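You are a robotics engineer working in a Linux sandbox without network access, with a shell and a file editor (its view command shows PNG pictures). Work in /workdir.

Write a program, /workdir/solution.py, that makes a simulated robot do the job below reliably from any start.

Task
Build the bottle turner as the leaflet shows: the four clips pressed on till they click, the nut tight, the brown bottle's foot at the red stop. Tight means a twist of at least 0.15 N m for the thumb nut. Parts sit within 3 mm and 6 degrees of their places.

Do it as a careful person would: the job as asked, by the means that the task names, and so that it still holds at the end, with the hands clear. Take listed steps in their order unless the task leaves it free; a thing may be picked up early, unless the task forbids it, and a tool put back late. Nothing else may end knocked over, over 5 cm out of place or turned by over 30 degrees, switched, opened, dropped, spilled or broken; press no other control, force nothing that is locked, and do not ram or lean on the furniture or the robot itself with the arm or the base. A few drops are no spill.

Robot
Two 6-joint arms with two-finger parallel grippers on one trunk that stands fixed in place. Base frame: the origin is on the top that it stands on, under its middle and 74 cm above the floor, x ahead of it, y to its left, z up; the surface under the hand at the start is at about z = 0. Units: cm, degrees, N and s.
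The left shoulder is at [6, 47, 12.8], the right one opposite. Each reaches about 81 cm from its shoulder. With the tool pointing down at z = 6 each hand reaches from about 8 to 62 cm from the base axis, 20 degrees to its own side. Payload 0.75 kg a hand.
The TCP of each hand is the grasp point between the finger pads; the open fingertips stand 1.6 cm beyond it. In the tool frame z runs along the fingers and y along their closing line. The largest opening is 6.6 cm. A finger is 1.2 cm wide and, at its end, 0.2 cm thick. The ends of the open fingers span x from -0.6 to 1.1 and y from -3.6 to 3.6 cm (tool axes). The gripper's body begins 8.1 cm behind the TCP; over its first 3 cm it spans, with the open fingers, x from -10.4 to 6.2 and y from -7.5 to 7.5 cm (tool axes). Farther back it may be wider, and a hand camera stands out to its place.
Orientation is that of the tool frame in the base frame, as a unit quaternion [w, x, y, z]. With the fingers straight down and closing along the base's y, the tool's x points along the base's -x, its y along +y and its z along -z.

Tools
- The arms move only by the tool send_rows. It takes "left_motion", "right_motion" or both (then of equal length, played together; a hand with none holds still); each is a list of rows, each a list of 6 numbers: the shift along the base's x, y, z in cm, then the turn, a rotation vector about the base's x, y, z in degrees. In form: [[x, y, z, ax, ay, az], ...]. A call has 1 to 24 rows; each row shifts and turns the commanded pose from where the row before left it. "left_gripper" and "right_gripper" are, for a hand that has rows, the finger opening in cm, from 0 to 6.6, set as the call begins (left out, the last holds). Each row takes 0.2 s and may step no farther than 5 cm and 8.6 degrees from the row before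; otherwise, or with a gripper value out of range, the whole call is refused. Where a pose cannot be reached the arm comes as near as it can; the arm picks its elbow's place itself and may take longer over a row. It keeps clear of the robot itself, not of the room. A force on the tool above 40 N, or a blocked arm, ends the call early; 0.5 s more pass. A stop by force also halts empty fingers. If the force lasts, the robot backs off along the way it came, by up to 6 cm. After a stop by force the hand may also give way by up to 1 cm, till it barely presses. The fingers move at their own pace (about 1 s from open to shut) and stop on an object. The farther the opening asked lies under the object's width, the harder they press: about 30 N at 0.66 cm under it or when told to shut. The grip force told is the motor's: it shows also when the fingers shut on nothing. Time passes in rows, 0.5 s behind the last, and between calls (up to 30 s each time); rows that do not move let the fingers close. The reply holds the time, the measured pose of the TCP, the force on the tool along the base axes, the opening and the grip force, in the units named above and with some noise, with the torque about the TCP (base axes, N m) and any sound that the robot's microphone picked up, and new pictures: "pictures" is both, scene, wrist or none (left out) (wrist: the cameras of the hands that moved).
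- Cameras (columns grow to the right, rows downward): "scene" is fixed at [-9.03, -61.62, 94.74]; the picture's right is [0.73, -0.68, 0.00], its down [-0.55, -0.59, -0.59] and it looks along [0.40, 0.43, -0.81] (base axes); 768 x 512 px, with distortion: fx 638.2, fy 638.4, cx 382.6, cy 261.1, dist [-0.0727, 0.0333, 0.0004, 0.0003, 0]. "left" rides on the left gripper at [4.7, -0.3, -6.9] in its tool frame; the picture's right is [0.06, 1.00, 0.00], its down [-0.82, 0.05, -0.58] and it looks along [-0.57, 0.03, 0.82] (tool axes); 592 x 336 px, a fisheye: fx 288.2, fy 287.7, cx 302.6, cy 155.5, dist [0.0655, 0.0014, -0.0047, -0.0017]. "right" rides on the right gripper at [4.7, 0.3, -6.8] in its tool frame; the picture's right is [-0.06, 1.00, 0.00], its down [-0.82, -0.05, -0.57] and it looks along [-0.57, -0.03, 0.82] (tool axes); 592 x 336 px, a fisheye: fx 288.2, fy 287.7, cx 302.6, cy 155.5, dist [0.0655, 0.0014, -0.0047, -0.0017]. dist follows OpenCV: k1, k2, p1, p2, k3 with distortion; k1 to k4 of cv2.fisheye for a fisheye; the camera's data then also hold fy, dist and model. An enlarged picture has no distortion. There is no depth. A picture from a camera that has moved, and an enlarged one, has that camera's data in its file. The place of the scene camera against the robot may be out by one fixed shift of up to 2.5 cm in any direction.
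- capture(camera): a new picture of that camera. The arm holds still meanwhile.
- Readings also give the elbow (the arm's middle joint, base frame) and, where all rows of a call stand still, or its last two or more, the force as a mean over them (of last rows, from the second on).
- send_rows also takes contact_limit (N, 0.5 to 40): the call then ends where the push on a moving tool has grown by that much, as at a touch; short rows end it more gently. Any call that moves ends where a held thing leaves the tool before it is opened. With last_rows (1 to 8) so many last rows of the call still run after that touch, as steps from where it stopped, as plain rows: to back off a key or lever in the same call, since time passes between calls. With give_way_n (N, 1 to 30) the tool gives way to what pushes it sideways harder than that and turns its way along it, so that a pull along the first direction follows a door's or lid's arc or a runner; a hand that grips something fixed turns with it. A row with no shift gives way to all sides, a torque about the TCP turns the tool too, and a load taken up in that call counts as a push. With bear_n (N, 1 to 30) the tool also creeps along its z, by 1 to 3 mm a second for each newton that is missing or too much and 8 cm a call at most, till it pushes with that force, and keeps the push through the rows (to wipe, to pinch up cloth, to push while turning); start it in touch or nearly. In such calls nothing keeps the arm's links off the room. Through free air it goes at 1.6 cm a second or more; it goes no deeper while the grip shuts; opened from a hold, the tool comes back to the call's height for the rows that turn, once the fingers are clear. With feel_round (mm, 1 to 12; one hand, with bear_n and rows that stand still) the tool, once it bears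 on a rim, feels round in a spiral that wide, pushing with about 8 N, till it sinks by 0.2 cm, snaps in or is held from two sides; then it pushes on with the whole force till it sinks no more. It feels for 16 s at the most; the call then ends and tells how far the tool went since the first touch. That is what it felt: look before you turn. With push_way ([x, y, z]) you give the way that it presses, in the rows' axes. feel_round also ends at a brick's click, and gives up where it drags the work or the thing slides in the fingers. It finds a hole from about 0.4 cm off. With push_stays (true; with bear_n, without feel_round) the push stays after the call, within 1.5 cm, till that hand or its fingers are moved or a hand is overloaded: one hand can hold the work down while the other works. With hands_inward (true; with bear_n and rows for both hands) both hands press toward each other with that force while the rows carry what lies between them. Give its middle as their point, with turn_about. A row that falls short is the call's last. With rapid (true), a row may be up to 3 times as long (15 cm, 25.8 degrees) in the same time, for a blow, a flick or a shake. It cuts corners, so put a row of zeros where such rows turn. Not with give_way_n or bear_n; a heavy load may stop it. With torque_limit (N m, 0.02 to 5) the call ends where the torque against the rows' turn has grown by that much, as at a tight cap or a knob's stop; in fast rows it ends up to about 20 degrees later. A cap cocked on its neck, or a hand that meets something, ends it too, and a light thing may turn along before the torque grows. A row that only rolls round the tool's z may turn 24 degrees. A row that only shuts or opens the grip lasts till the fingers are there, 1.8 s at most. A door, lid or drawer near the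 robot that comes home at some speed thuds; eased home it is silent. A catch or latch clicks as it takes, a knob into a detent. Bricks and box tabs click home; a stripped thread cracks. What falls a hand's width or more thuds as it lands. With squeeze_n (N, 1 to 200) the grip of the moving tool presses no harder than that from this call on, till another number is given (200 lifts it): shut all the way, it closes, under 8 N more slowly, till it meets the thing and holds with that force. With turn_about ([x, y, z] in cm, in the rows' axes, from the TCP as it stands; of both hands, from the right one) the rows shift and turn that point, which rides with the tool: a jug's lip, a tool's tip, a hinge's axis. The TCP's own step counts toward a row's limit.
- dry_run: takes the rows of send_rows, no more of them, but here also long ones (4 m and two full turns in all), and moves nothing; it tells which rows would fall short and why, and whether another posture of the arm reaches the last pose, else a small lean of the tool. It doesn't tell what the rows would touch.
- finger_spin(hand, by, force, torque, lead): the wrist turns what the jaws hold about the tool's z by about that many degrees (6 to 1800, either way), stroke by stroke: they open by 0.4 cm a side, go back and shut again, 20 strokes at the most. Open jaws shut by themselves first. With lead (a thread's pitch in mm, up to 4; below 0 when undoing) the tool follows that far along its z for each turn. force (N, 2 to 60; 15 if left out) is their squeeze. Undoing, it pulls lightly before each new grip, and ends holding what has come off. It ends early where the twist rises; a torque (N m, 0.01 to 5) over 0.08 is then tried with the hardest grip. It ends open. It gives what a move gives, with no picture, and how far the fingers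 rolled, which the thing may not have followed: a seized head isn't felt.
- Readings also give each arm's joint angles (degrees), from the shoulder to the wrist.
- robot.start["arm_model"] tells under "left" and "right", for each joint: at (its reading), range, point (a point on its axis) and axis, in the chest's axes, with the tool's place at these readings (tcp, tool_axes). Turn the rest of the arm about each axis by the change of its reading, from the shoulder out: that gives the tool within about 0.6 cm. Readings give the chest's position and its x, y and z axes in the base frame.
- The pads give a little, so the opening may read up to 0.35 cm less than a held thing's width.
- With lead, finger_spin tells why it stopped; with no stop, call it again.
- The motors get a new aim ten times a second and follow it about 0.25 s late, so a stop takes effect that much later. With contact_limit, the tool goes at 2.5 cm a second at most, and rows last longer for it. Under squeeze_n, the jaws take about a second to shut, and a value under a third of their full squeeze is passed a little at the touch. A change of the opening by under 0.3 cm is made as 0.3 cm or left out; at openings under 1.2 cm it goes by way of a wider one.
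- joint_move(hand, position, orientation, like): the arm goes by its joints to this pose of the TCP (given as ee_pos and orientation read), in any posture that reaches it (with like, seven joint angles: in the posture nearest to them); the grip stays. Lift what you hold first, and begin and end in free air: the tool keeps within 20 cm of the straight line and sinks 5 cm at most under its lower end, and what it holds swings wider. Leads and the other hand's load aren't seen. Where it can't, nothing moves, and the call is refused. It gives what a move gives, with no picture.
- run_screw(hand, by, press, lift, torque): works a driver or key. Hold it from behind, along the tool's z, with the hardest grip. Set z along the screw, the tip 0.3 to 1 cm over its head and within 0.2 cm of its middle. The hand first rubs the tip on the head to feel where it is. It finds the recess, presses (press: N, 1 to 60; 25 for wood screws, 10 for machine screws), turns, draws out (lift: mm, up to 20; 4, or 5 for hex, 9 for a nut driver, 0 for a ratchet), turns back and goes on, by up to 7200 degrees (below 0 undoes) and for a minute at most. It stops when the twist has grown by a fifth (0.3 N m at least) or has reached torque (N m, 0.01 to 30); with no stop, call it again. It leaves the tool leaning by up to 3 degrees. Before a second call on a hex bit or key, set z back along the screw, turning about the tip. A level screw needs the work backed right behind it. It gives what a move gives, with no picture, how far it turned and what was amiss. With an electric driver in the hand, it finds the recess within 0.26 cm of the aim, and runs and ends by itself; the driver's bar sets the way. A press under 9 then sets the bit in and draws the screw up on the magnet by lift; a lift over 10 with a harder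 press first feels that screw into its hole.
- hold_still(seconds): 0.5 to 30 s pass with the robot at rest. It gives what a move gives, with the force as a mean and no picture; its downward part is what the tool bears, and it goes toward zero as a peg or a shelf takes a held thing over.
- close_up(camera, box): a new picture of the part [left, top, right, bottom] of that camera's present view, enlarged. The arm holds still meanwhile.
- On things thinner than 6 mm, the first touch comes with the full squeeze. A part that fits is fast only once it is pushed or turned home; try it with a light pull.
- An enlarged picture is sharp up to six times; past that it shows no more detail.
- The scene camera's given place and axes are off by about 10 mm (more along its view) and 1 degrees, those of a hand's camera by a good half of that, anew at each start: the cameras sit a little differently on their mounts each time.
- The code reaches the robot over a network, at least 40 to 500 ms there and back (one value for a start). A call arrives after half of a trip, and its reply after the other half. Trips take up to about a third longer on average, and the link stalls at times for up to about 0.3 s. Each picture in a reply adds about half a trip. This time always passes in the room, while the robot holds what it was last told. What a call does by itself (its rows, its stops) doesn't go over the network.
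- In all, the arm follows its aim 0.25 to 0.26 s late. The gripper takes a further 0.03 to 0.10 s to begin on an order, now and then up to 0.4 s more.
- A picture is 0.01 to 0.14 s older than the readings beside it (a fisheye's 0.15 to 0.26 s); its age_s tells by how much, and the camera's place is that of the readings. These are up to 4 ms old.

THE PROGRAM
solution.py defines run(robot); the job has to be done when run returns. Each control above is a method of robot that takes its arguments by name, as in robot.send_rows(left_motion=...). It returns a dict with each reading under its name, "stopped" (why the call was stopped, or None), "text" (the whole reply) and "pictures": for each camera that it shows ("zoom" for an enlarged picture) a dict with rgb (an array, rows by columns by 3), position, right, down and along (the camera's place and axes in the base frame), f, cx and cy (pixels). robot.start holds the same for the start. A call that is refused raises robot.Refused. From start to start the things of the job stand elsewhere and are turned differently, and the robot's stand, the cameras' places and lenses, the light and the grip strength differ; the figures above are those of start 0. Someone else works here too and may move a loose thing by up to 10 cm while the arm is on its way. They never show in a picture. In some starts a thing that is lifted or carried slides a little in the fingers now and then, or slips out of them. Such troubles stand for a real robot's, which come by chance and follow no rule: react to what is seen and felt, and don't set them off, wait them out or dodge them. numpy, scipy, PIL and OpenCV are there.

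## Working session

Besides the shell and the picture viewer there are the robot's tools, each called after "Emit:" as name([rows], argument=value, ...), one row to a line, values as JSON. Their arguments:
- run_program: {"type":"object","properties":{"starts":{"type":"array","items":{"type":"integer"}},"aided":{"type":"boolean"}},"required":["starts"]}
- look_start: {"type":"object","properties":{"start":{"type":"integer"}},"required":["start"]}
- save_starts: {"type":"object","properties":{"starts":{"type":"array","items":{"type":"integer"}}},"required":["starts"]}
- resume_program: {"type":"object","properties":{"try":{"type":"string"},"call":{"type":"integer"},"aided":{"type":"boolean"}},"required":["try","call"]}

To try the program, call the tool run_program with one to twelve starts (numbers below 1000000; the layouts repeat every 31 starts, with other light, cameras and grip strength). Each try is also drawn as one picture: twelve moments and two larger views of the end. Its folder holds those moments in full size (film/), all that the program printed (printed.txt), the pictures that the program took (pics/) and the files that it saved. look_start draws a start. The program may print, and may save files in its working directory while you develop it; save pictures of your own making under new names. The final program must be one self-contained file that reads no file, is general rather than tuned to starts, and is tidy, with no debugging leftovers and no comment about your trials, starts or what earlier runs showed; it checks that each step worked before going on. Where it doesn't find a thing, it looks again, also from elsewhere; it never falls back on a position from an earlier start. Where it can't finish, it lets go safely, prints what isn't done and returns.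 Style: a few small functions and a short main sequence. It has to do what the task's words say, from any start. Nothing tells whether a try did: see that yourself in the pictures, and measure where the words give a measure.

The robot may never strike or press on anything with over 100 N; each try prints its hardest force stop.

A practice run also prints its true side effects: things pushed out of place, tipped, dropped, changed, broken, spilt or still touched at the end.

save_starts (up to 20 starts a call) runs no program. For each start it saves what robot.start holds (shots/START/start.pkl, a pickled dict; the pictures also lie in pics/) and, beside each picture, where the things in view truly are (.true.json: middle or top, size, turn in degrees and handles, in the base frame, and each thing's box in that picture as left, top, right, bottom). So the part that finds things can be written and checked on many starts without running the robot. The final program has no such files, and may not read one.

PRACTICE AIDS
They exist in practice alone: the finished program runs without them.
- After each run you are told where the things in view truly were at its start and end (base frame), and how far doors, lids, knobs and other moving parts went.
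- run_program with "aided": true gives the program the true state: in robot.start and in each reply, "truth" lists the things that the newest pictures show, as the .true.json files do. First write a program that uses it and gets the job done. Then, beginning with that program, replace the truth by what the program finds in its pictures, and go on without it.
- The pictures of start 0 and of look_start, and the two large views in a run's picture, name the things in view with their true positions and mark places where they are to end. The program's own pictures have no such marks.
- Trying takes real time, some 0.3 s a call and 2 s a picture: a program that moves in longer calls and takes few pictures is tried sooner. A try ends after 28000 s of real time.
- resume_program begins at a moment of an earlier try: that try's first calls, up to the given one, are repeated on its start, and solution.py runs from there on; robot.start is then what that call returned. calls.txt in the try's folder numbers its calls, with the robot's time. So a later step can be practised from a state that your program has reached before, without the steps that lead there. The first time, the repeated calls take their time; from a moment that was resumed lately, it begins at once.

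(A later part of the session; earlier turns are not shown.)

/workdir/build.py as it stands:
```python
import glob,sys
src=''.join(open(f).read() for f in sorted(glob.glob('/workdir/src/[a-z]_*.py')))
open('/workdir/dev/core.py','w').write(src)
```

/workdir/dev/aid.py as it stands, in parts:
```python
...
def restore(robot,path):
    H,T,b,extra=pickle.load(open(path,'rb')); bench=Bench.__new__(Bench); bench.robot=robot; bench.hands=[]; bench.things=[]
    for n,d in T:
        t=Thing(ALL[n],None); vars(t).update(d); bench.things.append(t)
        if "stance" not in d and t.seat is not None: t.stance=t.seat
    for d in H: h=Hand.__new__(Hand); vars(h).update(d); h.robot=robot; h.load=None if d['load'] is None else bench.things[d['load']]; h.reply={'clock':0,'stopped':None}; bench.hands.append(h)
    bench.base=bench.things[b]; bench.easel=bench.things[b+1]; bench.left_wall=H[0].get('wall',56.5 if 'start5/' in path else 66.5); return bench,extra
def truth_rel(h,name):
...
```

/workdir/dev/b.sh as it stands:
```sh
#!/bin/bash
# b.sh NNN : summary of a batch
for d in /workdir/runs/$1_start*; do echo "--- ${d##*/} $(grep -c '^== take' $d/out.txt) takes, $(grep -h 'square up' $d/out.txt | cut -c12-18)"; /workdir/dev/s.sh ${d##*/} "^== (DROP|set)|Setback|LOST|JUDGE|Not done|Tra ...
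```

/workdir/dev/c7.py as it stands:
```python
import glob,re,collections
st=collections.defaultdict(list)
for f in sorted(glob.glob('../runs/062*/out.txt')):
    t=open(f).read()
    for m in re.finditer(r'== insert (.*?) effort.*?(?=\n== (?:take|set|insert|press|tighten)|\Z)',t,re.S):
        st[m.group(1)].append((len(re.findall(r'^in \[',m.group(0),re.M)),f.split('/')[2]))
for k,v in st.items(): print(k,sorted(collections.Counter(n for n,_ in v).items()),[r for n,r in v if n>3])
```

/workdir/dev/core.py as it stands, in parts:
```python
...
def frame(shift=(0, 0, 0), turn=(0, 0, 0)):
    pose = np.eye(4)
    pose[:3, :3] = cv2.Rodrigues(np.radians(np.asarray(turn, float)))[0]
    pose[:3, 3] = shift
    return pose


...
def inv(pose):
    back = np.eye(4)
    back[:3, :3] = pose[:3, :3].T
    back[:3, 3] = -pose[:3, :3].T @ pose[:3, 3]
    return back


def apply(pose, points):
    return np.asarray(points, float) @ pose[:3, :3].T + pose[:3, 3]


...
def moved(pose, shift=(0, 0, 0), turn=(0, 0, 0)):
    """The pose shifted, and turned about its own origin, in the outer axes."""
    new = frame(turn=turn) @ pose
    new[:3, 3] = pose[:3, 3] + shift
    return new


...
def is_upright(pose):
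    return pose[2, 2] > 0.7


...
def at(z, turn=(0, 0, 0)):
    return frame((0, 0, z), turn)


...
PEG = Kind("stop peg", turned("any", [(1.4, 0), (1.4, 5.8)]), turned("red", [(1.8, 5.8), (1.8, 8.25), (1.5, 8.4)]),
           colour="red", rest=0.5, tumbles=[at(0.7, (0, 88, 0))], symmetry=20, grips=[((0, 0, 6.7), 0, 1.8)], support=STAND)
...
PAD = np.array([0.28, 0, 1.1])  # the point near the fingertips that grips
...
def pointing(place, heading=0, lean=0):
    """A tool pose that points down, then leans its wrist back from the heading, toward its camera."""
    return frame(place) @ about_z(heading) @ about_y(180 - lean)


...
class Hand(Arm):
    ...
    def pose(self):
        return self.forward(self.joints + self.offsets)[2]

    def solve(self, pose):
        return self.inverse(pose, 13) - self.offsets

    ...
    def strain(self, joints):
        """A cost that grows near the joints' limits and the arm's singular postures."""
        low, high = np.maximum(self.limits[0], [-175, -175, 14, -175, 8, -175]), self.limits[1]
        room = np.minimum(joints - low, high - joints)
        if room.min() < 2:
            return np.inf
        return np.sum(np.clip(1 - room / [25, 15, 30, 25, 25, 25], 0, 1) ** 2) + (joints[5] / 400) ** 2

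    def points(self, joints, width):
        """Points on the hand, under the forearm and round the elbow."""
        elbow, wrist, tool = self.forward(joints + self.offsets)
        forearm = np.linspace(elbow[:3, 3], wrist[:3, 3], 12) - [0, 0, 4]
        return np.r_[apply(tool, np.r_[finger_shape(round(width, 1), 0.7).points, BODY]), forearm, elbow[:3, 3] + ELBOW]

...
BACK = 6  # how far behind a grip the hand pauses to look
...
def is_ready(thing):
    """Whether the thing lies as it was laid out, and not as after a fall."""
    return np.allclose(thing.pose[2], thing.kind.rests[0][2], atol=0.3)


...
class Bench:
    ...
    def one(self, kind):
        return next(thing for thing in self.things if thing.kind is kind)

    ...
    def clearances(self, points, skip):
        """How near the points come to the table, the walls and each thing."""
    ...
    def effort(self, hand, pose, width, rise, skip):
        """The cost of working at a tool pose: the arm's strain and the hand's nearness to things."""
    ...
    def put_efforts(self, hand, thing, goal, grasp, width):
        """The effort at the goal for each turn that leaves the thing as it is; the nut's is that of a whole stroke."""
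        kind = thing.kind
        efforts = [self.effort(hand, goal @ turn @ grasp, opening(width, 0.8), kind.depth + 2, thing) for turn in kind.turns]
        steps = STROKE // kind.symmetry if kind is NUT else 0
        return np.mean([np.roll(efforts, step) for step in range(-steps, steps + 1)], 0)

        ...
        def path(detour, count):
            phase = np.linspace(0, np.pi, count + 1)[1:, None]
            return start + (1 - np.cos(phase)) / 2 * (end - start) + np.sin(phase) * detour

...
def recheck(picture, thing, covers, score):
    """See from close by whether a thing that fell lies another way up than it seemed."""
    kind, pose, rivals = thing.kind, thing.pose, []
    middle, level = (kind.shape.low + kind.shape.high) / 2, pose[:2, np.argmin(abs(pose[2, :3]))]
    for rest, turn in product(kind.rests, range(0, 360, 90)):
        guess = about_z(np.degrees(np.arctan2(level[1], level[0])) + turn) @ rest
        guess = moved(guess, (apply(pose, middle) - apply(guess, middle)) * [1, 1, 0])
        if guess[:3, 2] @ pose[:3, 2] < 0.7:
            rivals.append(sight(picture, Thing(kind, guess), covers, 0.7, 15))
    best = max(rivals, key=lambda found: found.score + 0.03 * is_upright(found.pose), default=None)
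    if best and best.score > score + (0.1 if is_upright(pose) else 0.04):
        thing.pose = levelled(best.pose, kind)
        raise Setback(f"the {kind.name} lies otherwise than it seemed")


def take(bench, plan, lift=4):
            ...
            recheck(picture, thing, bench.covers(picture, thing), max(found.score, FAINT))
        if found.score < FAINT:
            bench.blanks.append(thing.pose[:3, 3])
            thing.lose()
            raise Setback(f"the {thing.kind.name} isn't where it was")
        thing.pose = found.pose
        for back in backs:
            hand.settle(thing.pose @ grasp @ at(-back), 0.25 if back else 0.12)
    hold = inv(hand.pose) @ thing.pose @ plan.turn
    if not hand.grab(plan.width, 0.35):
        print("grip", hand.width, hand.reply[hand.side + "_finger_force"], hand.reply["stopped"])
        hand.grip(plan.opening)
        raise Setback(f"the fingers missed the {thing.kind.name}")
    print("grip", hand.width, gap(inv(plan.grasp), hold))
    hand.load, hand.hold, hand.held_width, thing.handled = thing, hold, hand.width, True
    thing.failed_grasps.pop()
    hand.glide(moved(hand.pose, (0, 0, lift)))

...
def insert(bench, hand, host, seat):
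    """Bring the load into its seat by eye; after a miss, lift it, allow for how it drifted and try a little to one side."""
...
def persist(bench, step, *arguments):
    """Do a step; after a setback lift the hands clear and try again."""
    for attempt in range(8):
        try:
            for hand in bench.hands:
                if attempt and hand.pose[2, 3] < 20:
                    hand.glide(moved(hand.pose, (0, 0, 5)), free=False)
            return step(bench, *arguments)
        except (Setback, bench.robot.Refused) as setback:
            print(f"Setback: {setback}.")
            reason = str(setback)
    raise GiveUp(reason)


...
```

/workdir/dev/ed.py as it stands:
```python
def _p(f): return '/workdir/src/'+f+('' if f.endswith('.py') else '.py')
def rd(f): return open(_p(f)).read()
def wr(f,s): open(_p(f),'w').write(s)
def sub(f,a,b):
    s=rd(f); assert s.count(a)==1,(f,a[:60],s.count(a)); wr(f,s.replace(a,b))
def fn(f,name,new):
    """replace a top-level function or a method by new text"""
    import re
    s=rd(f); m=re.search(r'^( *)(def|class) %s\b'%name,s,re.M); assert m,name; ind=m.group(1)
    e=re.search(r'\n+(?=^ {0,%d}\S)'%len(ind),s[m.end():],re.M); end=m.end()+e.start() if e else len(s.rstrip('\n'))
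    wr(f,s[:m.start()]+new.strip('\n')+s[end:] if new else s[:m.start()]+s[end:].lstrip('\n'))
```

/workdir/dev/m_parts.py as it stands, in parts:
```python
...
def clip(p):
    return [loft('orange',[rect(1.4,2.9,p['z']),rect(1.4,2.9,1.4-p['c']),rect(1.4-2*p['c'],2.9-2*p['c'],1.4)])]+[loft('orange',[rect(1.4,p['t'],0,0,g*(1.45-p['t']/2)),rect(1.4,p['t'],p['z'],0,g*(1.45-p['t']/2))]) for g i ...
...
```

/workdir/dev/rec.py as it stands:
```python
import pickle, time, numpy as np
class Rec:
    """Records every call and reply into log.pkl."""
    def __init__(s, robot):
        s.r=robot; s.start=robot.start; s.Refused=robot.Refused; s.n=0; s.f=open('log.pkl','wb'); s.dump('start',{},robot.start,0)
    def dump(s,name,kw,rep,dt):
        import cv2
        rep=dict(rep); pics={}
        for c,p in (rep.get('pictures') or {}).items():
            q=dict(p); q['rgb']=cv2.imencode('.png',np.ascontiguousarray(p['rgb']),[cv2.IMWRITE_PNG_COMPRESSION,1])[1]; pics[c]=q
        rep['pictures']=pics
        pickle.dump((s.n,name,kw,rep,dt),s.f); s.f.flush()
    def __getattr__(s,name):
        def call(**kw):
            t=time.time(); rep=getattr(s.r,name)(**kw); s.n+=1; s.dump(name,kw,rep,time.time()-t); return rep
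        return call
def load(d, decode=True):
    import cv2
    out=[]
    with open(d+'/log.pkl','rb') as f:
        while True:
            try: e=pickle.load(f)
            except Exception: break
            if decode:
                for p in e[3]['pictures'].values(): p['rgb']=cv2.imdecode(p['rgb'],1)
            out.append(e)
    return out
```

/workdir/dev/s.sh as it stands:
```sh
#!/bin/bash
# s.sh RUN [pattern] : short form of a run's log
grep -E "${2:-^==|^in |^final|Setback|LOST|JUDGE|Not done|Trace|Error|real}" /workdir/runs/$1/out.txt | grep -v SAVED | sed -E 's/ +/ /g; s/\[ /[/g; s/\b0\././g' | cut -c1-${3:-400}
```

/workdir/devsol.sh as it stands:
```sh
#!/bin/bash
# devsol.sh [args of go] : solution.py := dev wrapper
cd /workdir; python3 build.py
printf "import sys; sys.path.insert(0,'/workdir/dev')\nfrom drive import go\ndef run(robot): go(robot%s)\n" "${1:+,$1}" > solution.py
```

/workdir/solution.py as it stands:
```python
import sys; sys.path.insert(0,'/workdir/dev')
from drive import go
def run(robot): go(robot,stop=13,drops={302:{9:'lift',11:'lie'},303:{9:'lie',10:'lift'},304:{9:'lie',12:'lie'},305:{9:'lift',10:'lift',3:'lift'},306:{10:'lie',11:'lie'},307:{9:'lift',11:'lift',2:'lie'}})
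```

```bash
cd /workdir/dev; cat > c17.py <<'E'
from aid import *
import glob
bench,_=restore(None,sorted(glob.glob('../runs/065_start305/state_22*.pkl'))[0]); bench.blanks=[]
peg=bench.one(PEG); goal=bench.base.pose@frame((-11,-2,1.2))
for h in bench.hands: h.width=6.6
plan=bench.plan(peg,peg.pose,goal,PEG.grips); h=plan.hand; print(plan.cost,h.side)
for lean in (30,36,42,48):
    grasp=pointing((0,0,6.7),0,lean)@frame(-PAD); E=bench.put_efforts(h,peg,goal,grasp,1.8); print(lean,np.round(E,1))
    t=PEG.turns[np.argmin(E)]; pose=goal@t@grasp
    for p in (pose,pose@at(-BACK),moved(pose,(0,0,3.2))):
        j=h.solve(p); print('    ',j.round(0),bench.clearances(h.points(j,2.6),peg).min().round(2),round(h.strain(j),2))
    print('   take',min(bench.effort(h,peg.pose@t@grasp,3.4,1,peg) for t in PEG.turns))
E
python3 c17.py
```

```text
2.6704218100091515 right
30 [inf inf inf inf inf inf inf inf inf inf inf inf inf inf inf inf inf inf]
     [ 65.  74.  13.  -6. 122. 166.] 1.37 inf
     [ 65.  71.  13.  -6. 125. 166.] 3.53 inf
     [ 65.  72.  13.  -6. 124. 165.] 3.01 inf
   take 0.18393442735996973
36 [inf inf inf inf inf inf inf inf 1.3 inf inf inf inf inf inf inf inf inf]
     [65. 66. 24. -5. 54. 10.] 1.33 0.43
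     [65. 53. 39. -6. 52. 11.] 12.1 0.03
     [65. 67. 16. -5. 61.  9.] 10.44 0.86
   take 0.20235757589289532
42 [inf inf inf inf inf inf inf 1.1 0.2 0.2 inf inf inf inf inf inf inf inf]
     [65. 60. 38. -8. 40. 13.] 1.29 0.04
     [66. 48. 52. -9. 38. 14.] 11.69 0.0
     [65. 59. 34. -8. 45. 12.] 10.43 0.12
   take 0.21726538755759625
48 [inf inf inf inf inf inf inf 0.3 0.1 0.  0.6 inf inf inf inf inf inf inf]
     [ 60.  58.  46.  24.  31. -32.] 1.4 0.01
     [ 58.  46.  60.  27.  30. -36.] 11.24 0.02
     [ 60.  56.  43.  22.  36. -29.] 10.43 0.01
   take 0.2612633353626996
```

```bash
cd /workdir/dev; cat > /tmp/e3.py <<'E'
import sys; sys.path.insert(0,'/workdir/dev')
from ed import *
sub('f_hand','''        return np.sum(np.clip(1 - room / [25, 15, 30, 25, 25, 25], 0, 1) ** 2) + (joints[5] / 400) ** 2
''','''        nearness = np.clip(1 - room / [25, 15, 30, 25, 25, 25], 0, 1)
        return np.sum(nearness ** 2) + (max(27 - joints[2], 0) / 6) ** 2 + (joints[5] / 400) ** 2
''')
sub('i_work','''    best = max(rivals, key=lambda found: found.score + 0.03 * is_upright(found.pose), default=None)
''','''    rivals = [found for found in rivals if np.linalg.norm(apply(found.pose, middle) - apply(pose, middle)) < reach]
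    best = max(rivals, key=lambda found: found.score + 0.03 * is_upright(found.pose), default=None)
''')
sub('i_work','''    kind, pose, rivals = thing.kind, thing.pose, []
''','''    kind, pose, rivals = thing.kind, thing.pose, []
    reach = np.linalg.norm(kind.shape.high - kind.shape.low) / 2.5  # a fit farther off has met a neighbour
''')
sub('i_work','''    hold = inv(hand.pose) @ thing.pose @ plan.turn
''','''    if thing.kind.support and is_ready(thing):
        thing.home = thing.pose
    hold = inv(hand.pose) @ thing.pose @ plan.turn
''')
sub('j_main','for attempt in range(8):','for attempt in range(10):')
E
python3 /tmp/e3.py; sed -i "s/bench.base=bench.things\[b\]; bench.easel/bench.blanks=[]; bench.base=bench.things[b]; bench.easel/" aid.py; cd ..; python3 build.py; cd dev; cat p3.py | cut -c1-220; timeout 550 python3 p3.py 2>&1 | tail -34 | cut -c1-230
```

```text
from aid import *
import truth,time
def world(s):
    class R: start=truth.start(s)
    b=Bench(R); T=truth.things(s); t=[t for t in T if t['name']=='turner base'][0]
    b.base.pose=frame([*t['centre'][:2],0],[0,0,t['yaw']]); b.easel.pose=frame((51.5,t['centre'][1],0))
    for t in T:
        if t['name'] in KINDS:
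            k=KINDS[t['name']]; th=[x for x in b.loose(k) if x.pose is None][0]
            th.pose=frame([*t['centre'][:2],0],[0,0,t['yaw']])@k.rests[0]@(frame((0,3.85,0)) if k is ARM else np.eye(4)); th.home=th.pose if k.support else None
    return b
STEPS=[(BLOCK,(x,y,1.2)) for x,y in BLOCK_HOLES]+[(PEG,(-11,-2,1.2)),(ROLLER,(-5,.6,5.4)),(ROLLER,(-5,-4.6,5.4))]+[(CLIP,(x,y,5.35)) for x,y in BLOCK_HOLES[::-1]]+[(PAN,(10,-2,1.2)),(POST,(7.8,5.5,1.2)),(BOTTLE,(0,-2,8.8
if __name__=='__main__':
  for s in (eval(sys.argv[2]) if len(sys.argv)>2 else range(31))[int(sys.argv[1])::2]:
    b=world(s); out=[]; t0=time.time()
    for k,seat in STEPS:
        for th in b.loose(k):
            if th.pose is None and all(x.pose is None for x in b.loose(k)): th.pose=frame((28,30,0)) if k is CLIP else frame((28,-30,0))
        G=b.base.pose@frame(seat); ths=[th for th in b.loose(k) if th.pose is not None]
        P=min((b.plan(th,th.pose,G,k.grips) for th in ths),key=lambda p:p.cost)
        if P.cost>3 and not k.support:
            t1=time.time(); c,first,spot=restage(b,ths,G); out.append('[%.1f>%.1f %ds]'%(P.cost,c,time.time()-t1))
            if c<P.cost: first.thing.pose=spot; P=b.plan(first.thing,spot,G,k.grips)
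        th=P.thing or b.loose(k)[0]; th.seat=frame(seat); th.pose=b.base.pose@th.seat
        out.append(k.name.split()[-1][:3]+(' INF' if P.cost==np.inf else ' %s%.1f/%d'%(P.hand.side[0],P.cost,round(np.degrees(np.arcsin(-(about_z(0)@P.grasp)[2,0]))))))
    print(s,' '.join(out),'%ds'%(time.time()-t0),flush=True)
Traceback (most recent call last):
  File "/workdir/dev/p3.py", line 14, in <module>
    for s in (eval(sys.argv[2]) if len(sys.argv)>2 else range(31))[int(sys.argv[1])::2]:
                                                                       ~~~~~~~~^^^
IndexError: list index out of range
```

```bash
cd /workdir; ./devsol.sh
```

```text
(no output)
```

Emit:
run_program(starts=[318,319,320,322,327,328,330,332,335,336,338,340], aided=true)

```text
start 318: the program ran to its end; ended at 1599 s after 903 calls; force stops 0; side effects: none; picture: runs/066_start318/film.png
truly, at the start (base frame, cm): turner base middle [32.2, 4.6, 2.3], turned -73.0 degrees; bearing block middle [19.2, 46.0, 2.5], turned -118.0 degrees; bearing block middle [32.0, 37.9, 2.5], turned -74.0 degrees; bearing block middle [30.1, 32.0, 2.5], turned -100.0 degrees; bearing block middle [33.2, 28.6, 2.5], turned -96.0 degrees; roller middle [39.7, 34.9, 2.3], turned -95.0 degrees; roller middle [46.1, 34.4, 2.3], turned -95.0 degrees; small brown bottle middle [51.2, -32.4, 3.7], turned -84.0 degrees; stop peg middle [34.9, -23.8, 4.7], turned 80.0 degrees; hopper post middle [33.7, -30.4, 7.2], turned -100.0 degrees; hopper arm middle [22.5, -26.4, 0.6], turned 168.0 degrees; sand hopper middle [32.4, -38.1, 3.7], turned 80.0 degrees; catch pan middle [13.6, -10.2, 1.5], turned -101.0 degrees; bearing clip middle [31.4, 47.9, 0.7], turned -55.0 degrees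; bearing clip middle [23.3, 38.6, 0.7], turned -67.0 degrees; bearing clip middle [21.9, 30.7, 0.7], turned -85.0 degrees
truly, at the end (base frame, cm): turner base middle [32.2, 4.6, 2.3], turned -73.0 degrees; bearing block middle [23.9, 16.1, 3.7], turned -74.0 degrees; bearing block middle [33.8, 1.5, 3.8], turned -73.0 degrees; bearing block middle [28.6, -0.1, 3.8], turned -74.0 degrees; bearing block middle [29.0, 17.6, 3.7], turned -73.0 degrees; roller middle [31.5, 9.7, 5.4], turned -73.0 degrees; roller middle [26.2, 8.0, 5.4], turned -74.0 degrees; small brown bottle middle [30.2, 4.1, 8.6], turned -73.0 degrees; stop peg middle [27.1, 14.5, 5.4], turned 167.0 degrees; hopper post middle [39.6, -1.4, 7.9], turned -73.0 degrees; hopper arm middle [35.8, -2.5, 13.3], turned -74.0 degrees; sand hopper middle [32.2, -3.4, 14.5], turned 128.0 degrees; catch pan middle [33.1, -5.5, 2.7], turned -73.0 degrees; bearing clip middle [28.5, -0.1, 6.1], turned -73.0 degrees; bearing clip middle [34.0, 1.5, 6.1], turned -73.0 degrees; bearing clip middle [29.0, 17.6, 6.0], turned -72.0 degrees

start 319: the program ran to its end; ended at 1375 s after 863 calls; force stops 0; side effects: none; picture: runs/066_start319/film.png
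truly, at the start (base frame, cm): turner base middle [30.9, 7.3, 2.3], turned -78.0 degrees; bearing block middle [29.6, 46.5, 2.5], turned -75.0 degrees; bearing block middle [35.5, 33.1, 2.5], turned -119.0 degrees; bearing block middle [27.8, 30.5, 2.5], turned -86.0 degrees; bearing block middle [33.8, 27.5, 2.5], turned -95.0 degrees; roller middle [45.5, 37.4, 2.3], turned -66.0 degrees; roller middle [51.3, 39.9, 2.3], turned -66.0 degrees; small brown bottle middle [50.9, -33.6, 3.7], turned -75.0 degrees; stop peg middle [36.8, -19.0, 4.7], turned 88.0 degrees; hopper post middle [36.6, -25.7, 7.2], turned -92.0 degrees; hopper arm middle [28.2, -38.3, 0.6], turned -154.0 degrees; sand hopper middle [36.3, -33.5, 3.7], turned 88.0 degrees; catch pan middle [18.9, -24.2, 1.5], turned -92.0 degrees; bearing clip middle [17.6, 32.1, 0.7], turned -91.0 degrees; bearing clip middle [14.4, 37.6, 0.7], turned -72.0 degrees; bearing clip middle [28.4, 37.7, 0.7], turned -110.0 degrees
truly, at the end (base frame, cm): turner base middle [30.9, 7.3, 2.3], turned -78.0 degrees; bearing block middle [23.5, 19.4, 3.7], turned -78.0 degrees; bearing block middle [28.6, 20.5, 3.7], turned -78.0 degrees; bearing block middle [32.2, 4.1, 3.7], turned -78.0 degrees; bearing block middle [27.0, 3.0, 3.7], turned -78.0 degrees; roller middle [30.5, 12.4, 5.4], turned -78.0 degrees; roller middle [25.2, 11.1, 5.4], turned -78.0 degrees; small brown bottle middle [28.9, 6.9, 8.7], turned -78.0 degrees; stop peg middle [26.6, 17.6, 5.4], turned -176.0 degrees; hopper post middle [37.8, 0.8, 7.9], turned -78.0 degrees; hopper arm middle [33.9, 0.0, 13.3], turned -78.0 degrees; sand hopper middle [30.4, -0.7, 14.5], turned 130.0 degrees; catch pan middle [31.0, -2.9, 2.7], turned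 -78.0 degrees; bearing clip middle [27.0, 3.0, 6.0], turned -78.0 degrees; bearing clip middle [32.2, 4.1, 6.0], turned -77.0 degrees; bearing clip middle [28.6, 20.5, 6.0], turned -77.0 degrees

start 320: the program ran to its end; ended at 1412 s after 902 calls; force stops 0; side effects: none; picture: runs/066_start320/film.png
truly, at the start (base frame, cm): turner base middle [31.4, 7.9, 2.3], turned -97.0 degrees; bearing block middle [31.6, 45.1, 2.5], turned -65.0 degrees; bearing block middle [31.3, 38.5, 2.5], turned -109.0 degrees; bearing block middle [29.9, 31.1, 2.5], turned -97.0 degrees; bearing block middle [32.8, 27.7, 2.5], turned -85.0 degrees; roller middle [40.2, 37.8, 2.3], turned -85.0 degrees; roller middle [46.6, 38.4, 2.3], turned -85.0 degrees; small brown bottle middle [44.3, -31.9, 3.7], turned -103.0 degrees; stop peg middle [33.2, -23.0, 4.7], turned 94.0 degrees; hopper post middle [33.7, -29.7, 7.2], turned -86.0 degrees; hopper arm middle [25.3, -28.4, 0.6], turned -165.0 degrees; sand hopper middle [34.3, -37.5, 3.7], turned 94.0 degrees; catch pan middle [15.4, -12.3, 1.5], turned -67.0 degrees; bearing clip middle [18.3, 38.2, 0.7], turned -115.0 degrees; bearing clip middle [18.6, 28.4, 0.7], turned -89.0 degrees; bearing clip middle [23.4, 35.2, 0.7], turned -105.0 degrees
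truly, at the end (base frame, cm): turner base middle [31.4, 7.9, 2.3], turned -97.0 degrees; bearing block middle [26.3, 5.1, 3.8], turned -97.0 degrees; bearing block middle [31.6, 4.5, 3.7], turned -97.0 degrees; bearing block middle [33.7, 21.1, 3.7], turned -97.0 degrees; bearing block middle [28.5, 21.8, 3.7], turned -98.0 degrees; roller middle [32.7, 12.8, 5.4], turned -97.0 degrees; roller middle [27.2, 13.4, 5.4], turned -98.0 degrees; small brown bottle middle [29.4, 8.3, 8.6], turned -97.0 degrees; stop peg middle [30.8, 19.1, 5.4], turned 156.0 degrees; hopper post middle [35.7, -0.5, 7.9], turned -97.0 degrees; hopper arm middle [31.8, 0.0, 13.3], turned -98.0 degrees; sand hopper middle [28.2, 0.5, 14.5], turned 140.0 degrees; catch pan middle [28.1, -1.7, 2.7], turned -97.0 degrees; bearing clip middle [31.6, 4.5, 6.0], turned -97.0 degrees; bearing clip middle [33.7, 21.1, 6.0], turned -97.0 degrees; bearing clip middle [26.1, 5.2, 6.1], turned -97.0 degrees

start 322: the program ran to its end; ended at 1330 s after 805 calls; force stops 0; side effects: none; picture: runs/066_start322/film.png
truly, at the start (base frame, cm): turner base middle [32.5, 5.6, 2.3], turned -84.0 degrees; bearing block middle [18.1, 34.1, 2.5], turned -77.0 degrees; bearing block middle [18.2, 27.2, 2.5], turned -125.0 degrees; bearing block middle [35.6, 38.2, 2.5], turned -76.0 degrees; bearing block middle [43.9, 25.1, 2.5], turned -78.0 degrees; roller middle [43.8, 39.2, 2.3], turned -88.0 degrees; roller middle [50.2, 39.5, 2.3], turned -88.0 degrees; small brown bottle middle [54.3, -32.3, 3.7], turned -73.0 degrees; stop peg middle [36.4, -22.3, 4.7], turned 79.0 degrees; hopper post middle [35.1, -28.9, 7.2], turned -101.0 degrees; hopper arm middle [26.2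, -29.0, 0.6], turned 179.0 degrees; sand hopper middle [33.7, -36.6, 3.7], turned 79.0 degrees; catch pan middle [15.0, -20.4, 1.5], turned -98.0 degrees; bearing clip middle [35.7, 44.9, 0.7], turned -84.0 degrees; bearing clip middle [33.5, 26.3, 0.7], turned -86.0 degrees; bearing clip middle [22.9, 33.0, 0.7], turned -86.0 degrees
truly, at the end (base frame, cm): turner base middle [32.5, 5.6, 2.3], turned -84.0 degrees; bearing block middle [33.6, 2.3, 3.8], turned -84.0 degrees; bearing block middle [31.7, 19.0, 3.7], turned -84.0 degrees; bearing block middle [28.2, 1.7, 3.7], turned -84.0 degrees; bearing block middle [26.4, 18.4, 3.7], turned 96.0 degrees; roller middle [32.7, 10.5, 5.4], turned -83.0 degrees; roller middle [27.2, 10.0, 5.4], turned -84.0 degrees; small brown bottle middle [30.5, 5.5, 8.6], turned -83.0 degrees; stop peg middle [29.3, 16.3, 5.4], turned 154.0 degrees; hopper post middle [38.7, -1.6, 7.9], turned -84.0 degrees; hopper arm middle [34.8, -2.0, 13.3], turned -84.0 degrees; sand hopper middle [31.2, -2.3, 14.5], turned 110.0 degrees; catch pan middle [31.5, -4.5, 2.7], turned -84.0 degrees; bearing clip middle [33.7, 2.3, 6.1], turned -83.0 degrees; bearing clip middle [31.7, 19.0, 6.0], turned -85.0 degrees; bearing clip middle [28.1, 1.7, 6.0], turned -84.0 degrees

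start 327: the program ran to its end; ended at 1394 s after 845 calls; force stops 0; side effects: none; picture: runs/066_start327/film.png
truly, at the start (base frame, cm): turner base middle [33.5, 7.7, 2.3], turned -90.0 degrees; bearing block middle [32.1, 50.1, 2.5], turned -121.0 degrees; bearing block middle [32.8, 42.5, 2.5], turned -119.0 degrees; bearing block middle [30.3, 33.4, 2.5], turned -75.0 degrees; bearing block middle [28.4, 28.5, 2.5], turned -60.0 degrees; roller middle [42.2, 39.3, 2.3], turned -83.0 degrees; roller middle [48.5, 40.1, 2.3], turned -83.0 degrees; small brown bottle middle [48.2, -34.1, 3.7], turned -70.0 degrees; stop peg middle [35.6, -23.3, 4.7], turned 79.0 degrees; hopper post middle [34.4, -29.8, 7.2], turned -101.0 degrees; hopper arm middle [18.3, -32.1, 0.6], turned -175.0 degrees; sand hopper middle [32.9, -37.5, 3.7], turned 79.0 degrees; catch pan middle [13.9, -9.8, 1.5], turned -113.0 degrees; bearing clip middle [31.0, 36.9, 0.7], turned -97.0 degrees; bearing clip middle [19.0, 39.1, 0.7], turned -120.0 degrees; bearing clip middle [18.4, 27.1, 0.7], turned -89.0 degrees
truly, at the end (base frame, cm): turner base middle [33.5, 7.7, 2.3], turned -90.0 degrees; bearing block middle [29.0, 21.1, 3.7], turned -90.0 degrees; bearing block middle [34.2, 21.1, 3.7], turned -90.0 degrees; bearing block middle [28.8, 4.4, 3.7], turned -90.0 degrees; bearing block middle [34.1, 4.3, 3.7], turned -90.0 degrees; roller middle [34.3, 12.5, 5.4], turned -90.0 degrees; roller middle [28.8, 12.6, 5.4], turned -91.0 degrees; small brown bottle middle [31.5, 7.7, 8.7], turned -90.0 degrees; stop peg middle [31.6, 18.8, 5.4], turned 147.0 degrees; hopper post middle [38.8, -0.1, 7.9], turned -90.0 degrees; hopper arm middle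 [34.9, -0.1, 13.3], turned -91.0 degrees; sand hopper middle [31.2, -0.1, 14.5], turned 130.0 degrees; catch pan middle [31.5, -2.2, 2.7], turned -90.0 degrees; bearing clip middle [28.8, 4.4, 6.0], turned -91.0 degrees; bearing clip middle [34.3, 4.3, 6.0], turned 90.0 degrees; bearing clip middle [29.0, 21.1, 6.0], turned -91.0 degrees

start 328: the program ran to its end; ended at 1420 s after 863 calls; force stops 0; side effects: none; picture: runs/066_start328/film.png
truly, at the start (base frame, cm): turner base middle [29.5, 6.2, 2.3], turned -70.0 degrees; bearing block middle [29.7, 49.6, 2.5], turned -115.0 degrees; bearing block middle [28.3, 41.7, 2.5], turned -77.0 degrees; bearing block middle [29.1, 32.7, 2.5], turned -77.0 degrees; bearing block middle [30.7, 26.3, 2.5], turned -81.0 degrees; roller middle [42.8, 35.9, 2.3], turned -58.0 degrees; roller middle [48.2, 39.3, 2.3], turned -58.0 degrees; small brown bottle middle [44.5, -33.0, 3.7], turned -90.0 degrees; stop peg middle [36.2, -22.5, 4.7], turned 83.0 degrees; hopper post middle [35.4, -29.2, 7.2], turned -97.0 degrees; hopper arm middle [27.4, -39.4, 0.6], turned -171.0 degrees; sand hopper middle [34.4, -36.9, 3.7], turned 83.0 degrees; catch pan middle [18.5, -19.6, 1.5], turned -84.0 degrees; bearing clip middle [19.0, 34.9, 0.7], turned -94.0 degrees; bearing clip middle [10.9, 26.4, 0.7], turned -95.0 degrees; bearing clip middle [30.5, 35.8, 0.7], turned -89.0 degrees
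truly, at the end (base frame, cm): turner base middle [29.5, 6.2, 2.3], turned -70.0 degrees; bearing block middle [25.5, 19.0, 3.7], turned 110.0 degrees; bearing block middle [20.5, 17.2, 3.7], turned -70.0 degrees; bearing block middle [26.3, 1.4, 3.7], turned -70.0 degrees; bearing block middle [31.2, 3.2, 3.7], turned -70.0 degrees; roller middle [28.4, 11.0, 5.4], turned -70.0 degrees; roller middle [23.4, 9.1, 5.4], turned -70.0 degrees; small brown bottle middle [27.6, 5.5, 8.7], turned -70.0 degrees; stop peg middle [23.8, 15.8, 5.4], turned 150.0 degrees; hopper post middle [37.2, 0.7, 7.9], turned -70.0 degrees; hopper arm middle [33.5, -0.6, 13.3], turned -71.0 degrees; sand hopper middle [30.0, -1.8, 14.5], turned 131.0 degrees; catch pan middle [31.0, -4.0, 2.7], turned -70.0 degrees; bearing clip middle [31.2, 3.2, 6.0], turned 110.0 degrees; bearing clip middle [25.5, 19.0, 6.0], turned -69.0 degrees; bearing clip middle [26.3, 1.4, 6.0], turned 111.0 degrees

start 330: the program ran to its end; ended at 1411 s after 853 calls; force stops 0; side effects: none; picture: runs/066_start330/film.png
truly, at the start (base frame, cm): turner base middle [36.3, 3.9, 2.3], turned -94.0 degrees; bearing block middle [28.3, 50.8, 2.5], turned -114.0 degrees; bearing block middle [19.6, 27.1, 2.5], turned -80.0 degrees; bearing block middle [28.8, 37.7, 2.5], turned -99.0 degrees; bearing block middle [29.1, 24.1, 2.5], turned -84.0 degrees; roller middle [36.4, 34.1, 2.3], turned -89.0 degrees; roller middle [42.8, 34.2, 2.3], turned -89.0 degrees; small brown bottle middle [45.7, -35.7, 3.7], turned -99.0 degrees; stop peg middle [35.0, -25.1, 4.7], turned 80.0 degrees; hopper post middle [33.8, -31.7, 7.2], turned -100.0 degrees; hopper arm middle [24.7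, -38.0, 0.6], turned -164.0 degrees; sand hopper middle [32.5, -39.4, 3.7], turned 80.0 degrees; catch pan middle [13.6, -10.2, 1.5], turned -114.0 degrees; bearing clip middle [33.8, 49.5, 0.7], turned -113.0 degrees; bearing clip middle [13.3, 28.0, 0.7], turned -120.0 degrees; bearing clip middle [22.6, 35.2, 0.7], turned -56.0 degrees
truly, at the end (base frame, cm): turner base middle [36.3, 3.9, 2.3], turned -94.0 degrees; bearing block middle [31.4, 0.9, 3.7], turned 85.0 degrees; bearing block middle [36.7, 0.4, 3.7], turned -94.0 degrees; bearing block middle [38.0, 17.2, 3.7], turned -94.0 degrees; bearing block middle [32.7, 17.6, 3.7], turned -95.0 degrees; roller middle [37.4, 8.7, 5.4], turned -94.0 degrees; roller middle [32.0, 9.1, 5.4], turned -95.0 degrees; small brown bottle middle [34.3, 4.0, 8.7], turned -94.0 degrees; stop peg middle [35.1, 15.0, 5.4], turned 166.0 degrees; hopper post middle [41.1, -4.3, 7.9], turned -94.0 degrees; hopper arm middle [37.1, -4.0, 13.3], turned -95.0 degrees; sand hopper middle [33.5, -3.7, 14.5], turned 122.0 degrees; catch pan middle [33.4, -5.9, 2.7], turned -94.0 degrees; bearing clip middle [38.0, 17.2, 6.0], turned 86.0 degrees; bearing clip middle [36.8, 0.4, 6.0], turned -93.0 degrees; bearing clip middle [31.4, 0.9, 6.0], turned -94.0 degrees

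start 332: the program ran to its end; ended at 1709 s after 1035 calls; force stops 0; side effects: none; picture: runs/066_start332/film.png
truly, at the start (base frame, cm): turner base middle [34.6, 11.5, 2.3], turned -88.0 degrees; bearing block middle [18.8, 47.1, 2.5], turned -99.0 degrees; bearing block middle [28.4, 46.9, 2.5], turned -107.0 degrees; bearing block middle [23.6, 30.6, 2.5], turned -81.0 degrees; bearing block middle [27.8, 34.1, 2.5], turned -117.0 degrees; roller middle [40.1, 41.9, 2.3], turned -99.0 degrees; roller middle [46.4, 40.9, 2.3], turned -99.0 degrees; small brown bottle middle [48.7, -26.5, 3.7], turned -112.0 degrees; stop peg middle [34.5, -17.9, 4.7], turned 85.0 degrees; hopper post middle [33.9, -24.6, 7.2], turned -95.0 degrees; hopper arm middle [25.0, -26.7, 0.6], turned 171.0 degrees; sand hopper middle [33.2, -32.4, 3.7], turned 85.0 degrees; catch pan middle [21.4, -7.6, 1.5], turned -89.0 degrees; bearing clip middle [23.1, 53.8, 0.7], turned -99.0 degrees; bearing clip middle [30.1, 50.8, 0.7], turned -104.0 degrees; bearing clip middle [21.3, 42.2, 0.7], turned -89.0 degrees
truly, at the end (base frame, cm): turner base middle [34.5, 11.6, 2.3], turned -88.0 degrees; bearing block middle [29.4, 24.9, 3.7], turned -89.0 degrees; bearing block middle [35.3, 8.2, 3.7], turned -88.0 degrees; bearing block middle [29.9, 8.1, 3.8], turned -88.0 degrees; bearing block middle [34.7, 25.0, 3.7], turned -88.0 degrees; roller middle [35.1, 16.5, 5.4], turned 92.0 degrees; roller middle [29.6, 16.3, 5.4], turned 91.0 degrees; small brown bottle middle [32.5, 11.5, 8.6], turned -88.0 degrees; stop peg middle [32.1, 22.6, 5.4], turned 138.0 degrees; hopper post middle [40.1, 4.0, 7.9], turned -88.0 degrees; hopper arm middle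 [36.2, 3.8, 13.3], turned -88.0 degrees; sand hopper middle [32.5, 3.7, 14.5], turned 116.0 degrees; catch pan middle [32.9, 1.6, 2.7], turned -88.0 degrees; bearing clip middle [29.7, 8.1, 6.1], turned 92.0 degrees; bearing clip middle [34.7, 25.0, 6.0], turned 91.0 degrees; bearing clip middle [35.4, 8.3, 6.0], turned 91.0 degrees

start 335: the program ran to its end; ended at 1477 s after 872 calls; force stops 0; side effects: none; picture: runs/066_start335/film.png
truly, at the start (base frame, cm): turner base middle [36.2, 6.9, 2.3], turned -65.0 degrees; bearing block middle [30.7, 46.4, 2.5], turned -60.0 degrees; bearing block middle [19.3, 41.2, 2.5], turned -116.0 degrees; bearing block middle [28.4, 36.9, 2.5], turned -125.0 degrees; bearing block middle [29.4, 29.1, 2.5], turned -86.0 degrees; roller middle [39.7, 37.8, 2.3], turned -75.0 degrees; roller middle [45.9, 39.5, 2.3], turned -75.0 degrees; small brown bottle middle [54.1, -31.9, 3.7], turned -83.0 degrees; stop peg middle [34.1, -19.4, 4.7], turned 95.0 degrees; hopper post middle [34.7, -26.1, 7.2], turned -85.0 degrees; hopper arm middle [27.0, -37.9, 0.6], turned -176.0 degrees; sand hopper middle [35.4, -33.8, 3.7], turned 95.0 degrees; catch pan middle [14.8, -15.1, 1.5], turned -121.0 degrees; bearing clip middle [18.0, 46.4, 0.7], turned -57.0 degrees; bearing clip middle [31.3, 32.6, 0.7], turned -85.0 degrees; bearing clip middle [20.2, 35.5, 0.7], turned -117.0 degrees
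truly, at the end (base frame, cm): turner base middle [36.2, 6.8, 2.3], turned -65.0 degrees; bearing block middle [33.3, 1.8, 3.8], turned -66.0 degrees; bearing block middle [26.4, 17.1, 3.7], turned -66.0 degrees; bearing block middle [31.2, 19.3, 3.7], turned 115.0 degrees; bearing block middle [38.2, 4.1, 3.8], turned -65.0 degrees; roller middle [34.9, 11.6, 5.4], turned -65.0 degrees; roller middle [29.7, 9.4, 5.4], turned -66.0 degrees; small brown bottle middle [34.4, 5.9, 8.6], turned -65.0 degrees; stop peg middle [29.8, 16.1, 5.4], turned -174.0 degrees; hopper post middle [44.3, 2.0, 7.9], turned -65.0 degrees; hopper arm middle [40.7, 0.3, 13.3], turned -66.0 degrees; sand hopper middle [37.4, -1.2, 14.5], turned 127.0 degrees; catch pan middle [38.5, -3.1, 2.7], turned -65.0 degrees; bearing clip middle [38.3, 4.1, 6.1], turned 115.0 degrees; bearing clip middle [31.2, 19.3, 6.0], turned -64.0 degrees; bearing clip middle [33.1, 1.7, 6.1], turned 114.0 degrees

start 336: the program ran to its end; ended at 713 s after 455 calls; force stops 0; side effects: turner roller1 is still touched; picture: runs/066_start336/film.png
truly, at the start (base frame, cm): turner base middle [36.8, 4.5, 2.3], turned -104.0 degrees; bearing block middle [30.2, 50.4, 2.5], turned -88.0 degrees; bearing block middle [32.0, 43.5, 2.5], turned -92.0 degrees; bearing block middle [32.7, 34.5, 2.5], turned -104.0 degrees; bearing block middle [17.4, 24.7, 2.5], turned -84.0 degrees; roller middle [47.1, 38.0, 2.3], turned -78.0 degrees; roller middle [53.4, 39.3, 2.3], turned -78.0 degrees; small brown bottle middle [50.7, -32.2, 3.7], turned -126.0 degrees; stop peg middle [33.8, -20.7, 4.7], turned 89.0 degrees; hopper post middle [33.7, -27.4, 7.2], turned -91.0 degrees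; hopper arm middle [23.2, -32.2, 0.6], turned -146.0 degrees; sand hopper middle [33.6, -35.2, 3.7], turned 89.0 degrees; catch pan middle [18.5, -12.5, 1.5], turned -70.0 degrees; bearing clip middle [23.2, 48.6, 0.7], turned -86.0 degrees; bearing clip middle [15.0, 36.5, 0.7], turned -77.0 degrees; bearing clip middle [12.7, 23.3, 0.7], turned -118.0 degrees
truly, at the end (base frame, cm): turner base middle [36.8, 4.5, 2.3], turned -104.0 degrees; bearing block middle [31.5, 2.3, 3.7], turned -104.0 degrees; bearing block middle [36.5, 1.0, 3.7], turned -104.0 degrees; bearing block middle [40.6, 17.4, 3.7], turned -104.0 degrees; bearing block middle [35.6, 18.6, 3.7], turned -104.0 degrees; roller middle [38.7, 9.4, 5.4], turned -104.0 degrees; roller middle [53.1, 41.1, 4.4], turned 103.0 degrees; small brown bottle middle [50.7, -32.2, 3.7], turned -126.0 degrees; stop peg middle [37.5, 15.7, 5.4], turned 143.0 degrees; hopper post middle [33.7, -27.4, 7.2], turned -91.0 degrees; hopper arm middle [23.2, -32.2, 0.6], turned -146.0 degrees; sand hopper middle [33.6, -35.2, 3.7], turned 89.0 degrees; catch pan middle [18.5, -12.5, 1.5], turned -70.0 degrees; bearing clip middle [23.2, 48.6, 0.7], turned -86.0 degrees; bearing clip middle [15.0, 36.5, 0.7], turned -77.0 degrees; bearing clip middle [12.7, 23.3, 0.7], turned -118.0 degrees

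start 338: the program ran to its end; ended at 1530 s after 853 calls; force stops 0; side effects: none; picture: runs/066_start338/film.png
truly, at the start (base frame, cm): turner base middle [37.4, 1.4, 2.3], turned -88.0 degrees; bearing block middle [32.0, 43.1, 2.5], turned -114.0 degrees; bearing block middle [35.9, 35.5, 2.5], turned -80.0 degrees; bearing block middle [29.6, 20.8, 2.5], turned -61.0 degrees; bearing block middle [19.2, 27.7, 2.5], turned -81.0 degrees; roller middle [47.3, 39.8, 2.3], turned -118.0 degrees; roller middle [52.9, 36.8, 2.3], turned -118.0 degrees; small brown bottle middle [55.2, -33.5, 3.7], turned -86.0 degrees; stop peg middle [33.3, -21.5, 4.7], turned 99.0 degrees; hopper post middle [34.3, -28.1, 7.2], turned -81.0 degrees; hopper arm middle [26.1, -28.5, 0.6], turned -173.0 degrees; sand hopper middle [35.5, -35.8, 3.7], turned 99.0 degrees; catch pan middle [17.2, -20.1, 1.5], turned -61.0 degrees; bearing clip middle [20.9, 49.3, 0.7], turned -82.0 degrees; bearing clip middle [26.8, 37.0, 0.7], turned -72.0 degrees; bearing clip middle [25.2, 31.2, 0.7], turned -86.0 degrees
truly, at the end (base frame, cm): turner base middle [37.4, 1.4, 2.3], turned -88.0 degrees; bearing block middle [37.7, 14.8, 3.7], turned -88.0 degrees; bearing block middle [32.4, 14.7, 3.7], turned -89.0 degrees; bearing block middle [38.2, -1.9, 3.7], turned -88.0 degrees; bearing block middle [32.8, -2.1, 3.8], turned -88.0 degrees; roller middle [38.0, 6.4, 5.4], turned 92.0 degrees; roller middle [32.5, 6.2, 5.4], turned 91.0 degrees; small brown bottle middle [35.4, 1.4, 8.6], turned -88.0 degrees; stop peg middle [35.1, 12.4, 5.4], turned 149.0 degrees; hopper post middle [43.1, -6.2, 7.9], turned -88.0 degrees; hopper arm middle [39.1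, -6.4, 13.3], turned -89.0 degrees; sand hopper middle [35.5, -6.5, 14.5], turned 138.0 degrees; catch pan middle [35.7, -8.6, 2.7], turned -88.0 degrees; bearing clip middle [38.3, -1.9, 6.0], turned 92.0 degrees; bearing clip middle [32.4, 14.7, 6.0], turned -90.0 degrees; bearing clip middle [37.7, 14.8, 6.0], turned -89.0 degrees

start 340: the program ran to its end; ended at 1336 s after 830 calls; force stops 0; side effects: none; picture: runs/066_start340/film.png
truly, at the start (base frame, cm): turner base middle [39.1, 2.5, 2.3], turned -93.0 degrees; bearing block middle [28.3, 44.4, 2.5], turned -80.0 degrees; bearing block middle [24.0, 36.8, 2.5], turned -92.0 degrees; bearing block middle [28.9, 23.2, 2.5], turned -129.0 degrees; bearing block middle [21.7, 17.1, 2.5], turned -85.0 degrees; roller middle [38.3, 35.7, 2.3], turned -98.0 degrees; roller middle [44.6, 34.9, 2.3], turned -98.0 degrees; small brown bottle middle [53.0, -29.7, 3.7], turned -105.0 degrees; stop peg middle [33.7, -22.3, 4.7], turned 99.0 degrees; hopper post middle [34.8, -28.9, 7.2], turned -81.0 degrees; hopper arm middle [27.2, -27.9, 0.6], turned 177.0 degrees; sand hopper middle [36.1, -36.6, 3.7], turned 99.0 degrees; catch pan middle [14.9, -20.5, 1.5], turned -55.0 degrees; bearing clip middle [18.8, 43.8, 0.7], turned -54.0 degrees; bearing clip middle [29.0, 33.7, 0.7], turned -71.0 degrees; bearing clip middle [10.4, 29.9, 0.7], turned -124.0 degrees
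truly, at the end (base frame, cm): turner base middle [39.1, 2.5, 2.3], turned -93.0 degrees; bearing block middle [35.3, 16.1, 3.7], turned -93.0 degrees; bearing block middle [34.3, -0.7, 3.7], turned -93.0 degrees; bearing block middle [40.6, 15.8, 3.7], turned -93.0 degrees; bearing block middle [39.6, -1.0, 3.7], turned -93.0 degrees; roller middle [40.1, 7.3, 5.4], turned -93.0 degrees; roller middle [34.7, 7.7, 5.4], turned -93.0 degrees; small brown bottle middle [37.2, 2.6, 8.7], turned -93.0 degrees; stop peg middle [37.8, 13.6, 5.4], turned 163.0 degrees; hopper post middle [44.1, -5.7, 7.9], turned -93.0 degrees; hopper arm middle [40.1, -5.4, 13.3], turned -94.0 degrees; sand hopper middle [36.5, -5.1, 14.5], turned 129.0 degrees; catch pan middle [36.5, -7.5, 2.7], turned -93.0 degrees; bearing clip middle [39.7, -1.0, 6.0], turned 86.0 degrees; bearing clip middle [40.6, 15.8, 6.0], turned -93.0 degrees; bearing clip middle [34.3, -0.7, 6.0], turned 87.0 degrees
```

```bash
cd /workdir; dev/b.sh 066; cd dev; sed -i 's/062\*/066*/' c7.py; python3 c7.py
```

```text
--- 066_start318 19 takes,  0.1266
Setback: the hopper arm can't be brought to its place as it is held.
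== set down hopper arm [16. . .6]
Setback: the hopper arm needs another grip.
Setback: the hopper arm can't be brought to its place as it is held.
== set down hopper arm [16. . .6]
Setback: the hopper arm needs another grip.
Setback: the hand was held up on its way.
JUDGE(mm) 15 arm 0,-3,-1 y-1 t1 !!; hopp -1,-3,-1 t1 !!; clip 0,-3,0 y0 t4 !!; 
--- 066_start319 19 takes,  -0.071
== set down clip [32. 36. .]
JUDGE(mm) 15 arm -0,-2,-1 y0 t1; hopp -1,-2,-1 t1; 
--- 066_start320 20 takes,  0.1220
== set down clip [16. 27. .]
LOST thumb nut [36.01 -.58 18.6 ] None 
JUDGE(mm) 15 arm -0,-3,-1 y-1 t1 !!; hopp -1,-3,-1 t1; clip -1,-3,0 y0 t3 !!
--- 066_start322 17 takes,  0.0207
JUDGE(mm) 15 arm -0,-2,-1 y0 t1; hopp -1,-1,-1 t1; 
--- 066_start327 18 takes,  -0.186
== set down clip [16. 27. .]
JUDGE(mm) 15 arm 0,-3,-1 y-1 t1; hopp 0,-3,-1 t1 !!; 
--- 066_start328 19 takes,  -0.027
Setback: the clip isn't where it was.
== set down hopper arm [24. -18. .6]
JUDGE(mm) 15 arm -0,-2,-1 y-1 t1; hopp -1,-3,-1 t1 !!; 
--- 066_start330 18 takes,  0.0213
JUDGE(mm) 15 arm 0,-3,-1 y-1 t1 !!; hopp -0,-3,-1 t1; 
--- 066_start332 22 takes,  0.1216
== set down clip [24. 36. .]
== set down hopper arm [16. -18. .6]
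Setback: the thumb nut isn't where it was.
== set down thumb nut [16. . .]
JUDGE(mm) 15 arm 1,-2,-1 y0 t1; hopp 0,-3,-1 t1; clip -1,-3,0 y0 t4 !!; 
--- 066_start335 21 takes,  -0.119
Setback: the clip isn't where it was.
Setback: the fingers missed the clip.
== set down clip [16. 27. .]
== set down thumb nut [24. -18. .]
JUDGE(mm) 15 arm -0,-3,-1 y-1 t1 !!; hopp -0,-3,-1 t1 !!; clip -1,-4,0 y-1 t4 !!
--- 066_start336 7 takes, 
Setback: the roller can't be brought to its place as it is held.
== set down roller [53.1 40.9 2.5]
Setback: the hand was held up on its way.
== set down roller [53.1 40.9 2.5]
Setback: the hand was held up on its way.
== set down roller [53.1 40.9 2.5]
Setback: the hand was held up on its way.
== set down roller [53.1 40.9 2.5]
Setback: the hand was held up on its way.
== set down roller [53.1 40.9 2.5]
Setback: the hand was held up on its way.
== set down roller [53.1 40.9 2.5]
Setback: the hand was held up on its way.
== set down roller [53.1 40.9 2.5]
Setback: the hand was held up on its way.
== set down roller [53.1 40.9 2.5]
Setback: the hand was held up on its way.
== set down roller [53.1 40.9 2.5]
Setback: the hand was held up on its way.
Not done: the hand was held up on its way. Still to fit: bottle, hopper, hopper post, hopper arm, thumb nut, catch pan, roller, clip, clip, clip, clip
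== set down roller [53.1 40.9 2.5]
JUDGE(mm) 15 roll -345,64,-10 y27 t11 !!; bott 323,244,-50 y-22 t0 !!; post 239,-8,-7 y13 t0 !!; arm 311,-60,-128 y-42 t0 !!; hopp 315,85,-109 t0 !!; pan 109,-116,-12 y34 t0 !!; clip -261,-193,-54 y18
--- 066_start338 19 takes,  -0.074
== set down clip [32. 36. .]
JUDGE(mm) 15 arm 1,-2,-1 y-1 t1; hopp 0,-2,-1 t1; 
--- 066_start340 18 takes,  -0.084
== set down clip [24. 9. .]
JUDGE(mm) 15 arm 0,-2,-1 y-1 t1; hopp -1,-2,-1 t1; 
bearing block [(1, 47), (9, 1)] ['066_start332']
stop peg [(1, 6), (2, 4), (3, 2)] []
roller [(0, 9), (1, 22), (2, 1), (4, 1)] ['066_start336']
clip [(1, 44)] []
catch pan [(1, 11)] []
hopper post [(1, 10), (2, 1)] []
bottle [(1, 11)] []
hopper arm [(0, 2), (1, 12), (2, 1)] []
thumb nut [(0, 1), (1, 10), (2, 1)] []
hopper [(1, 10), (2, 1)] []
```

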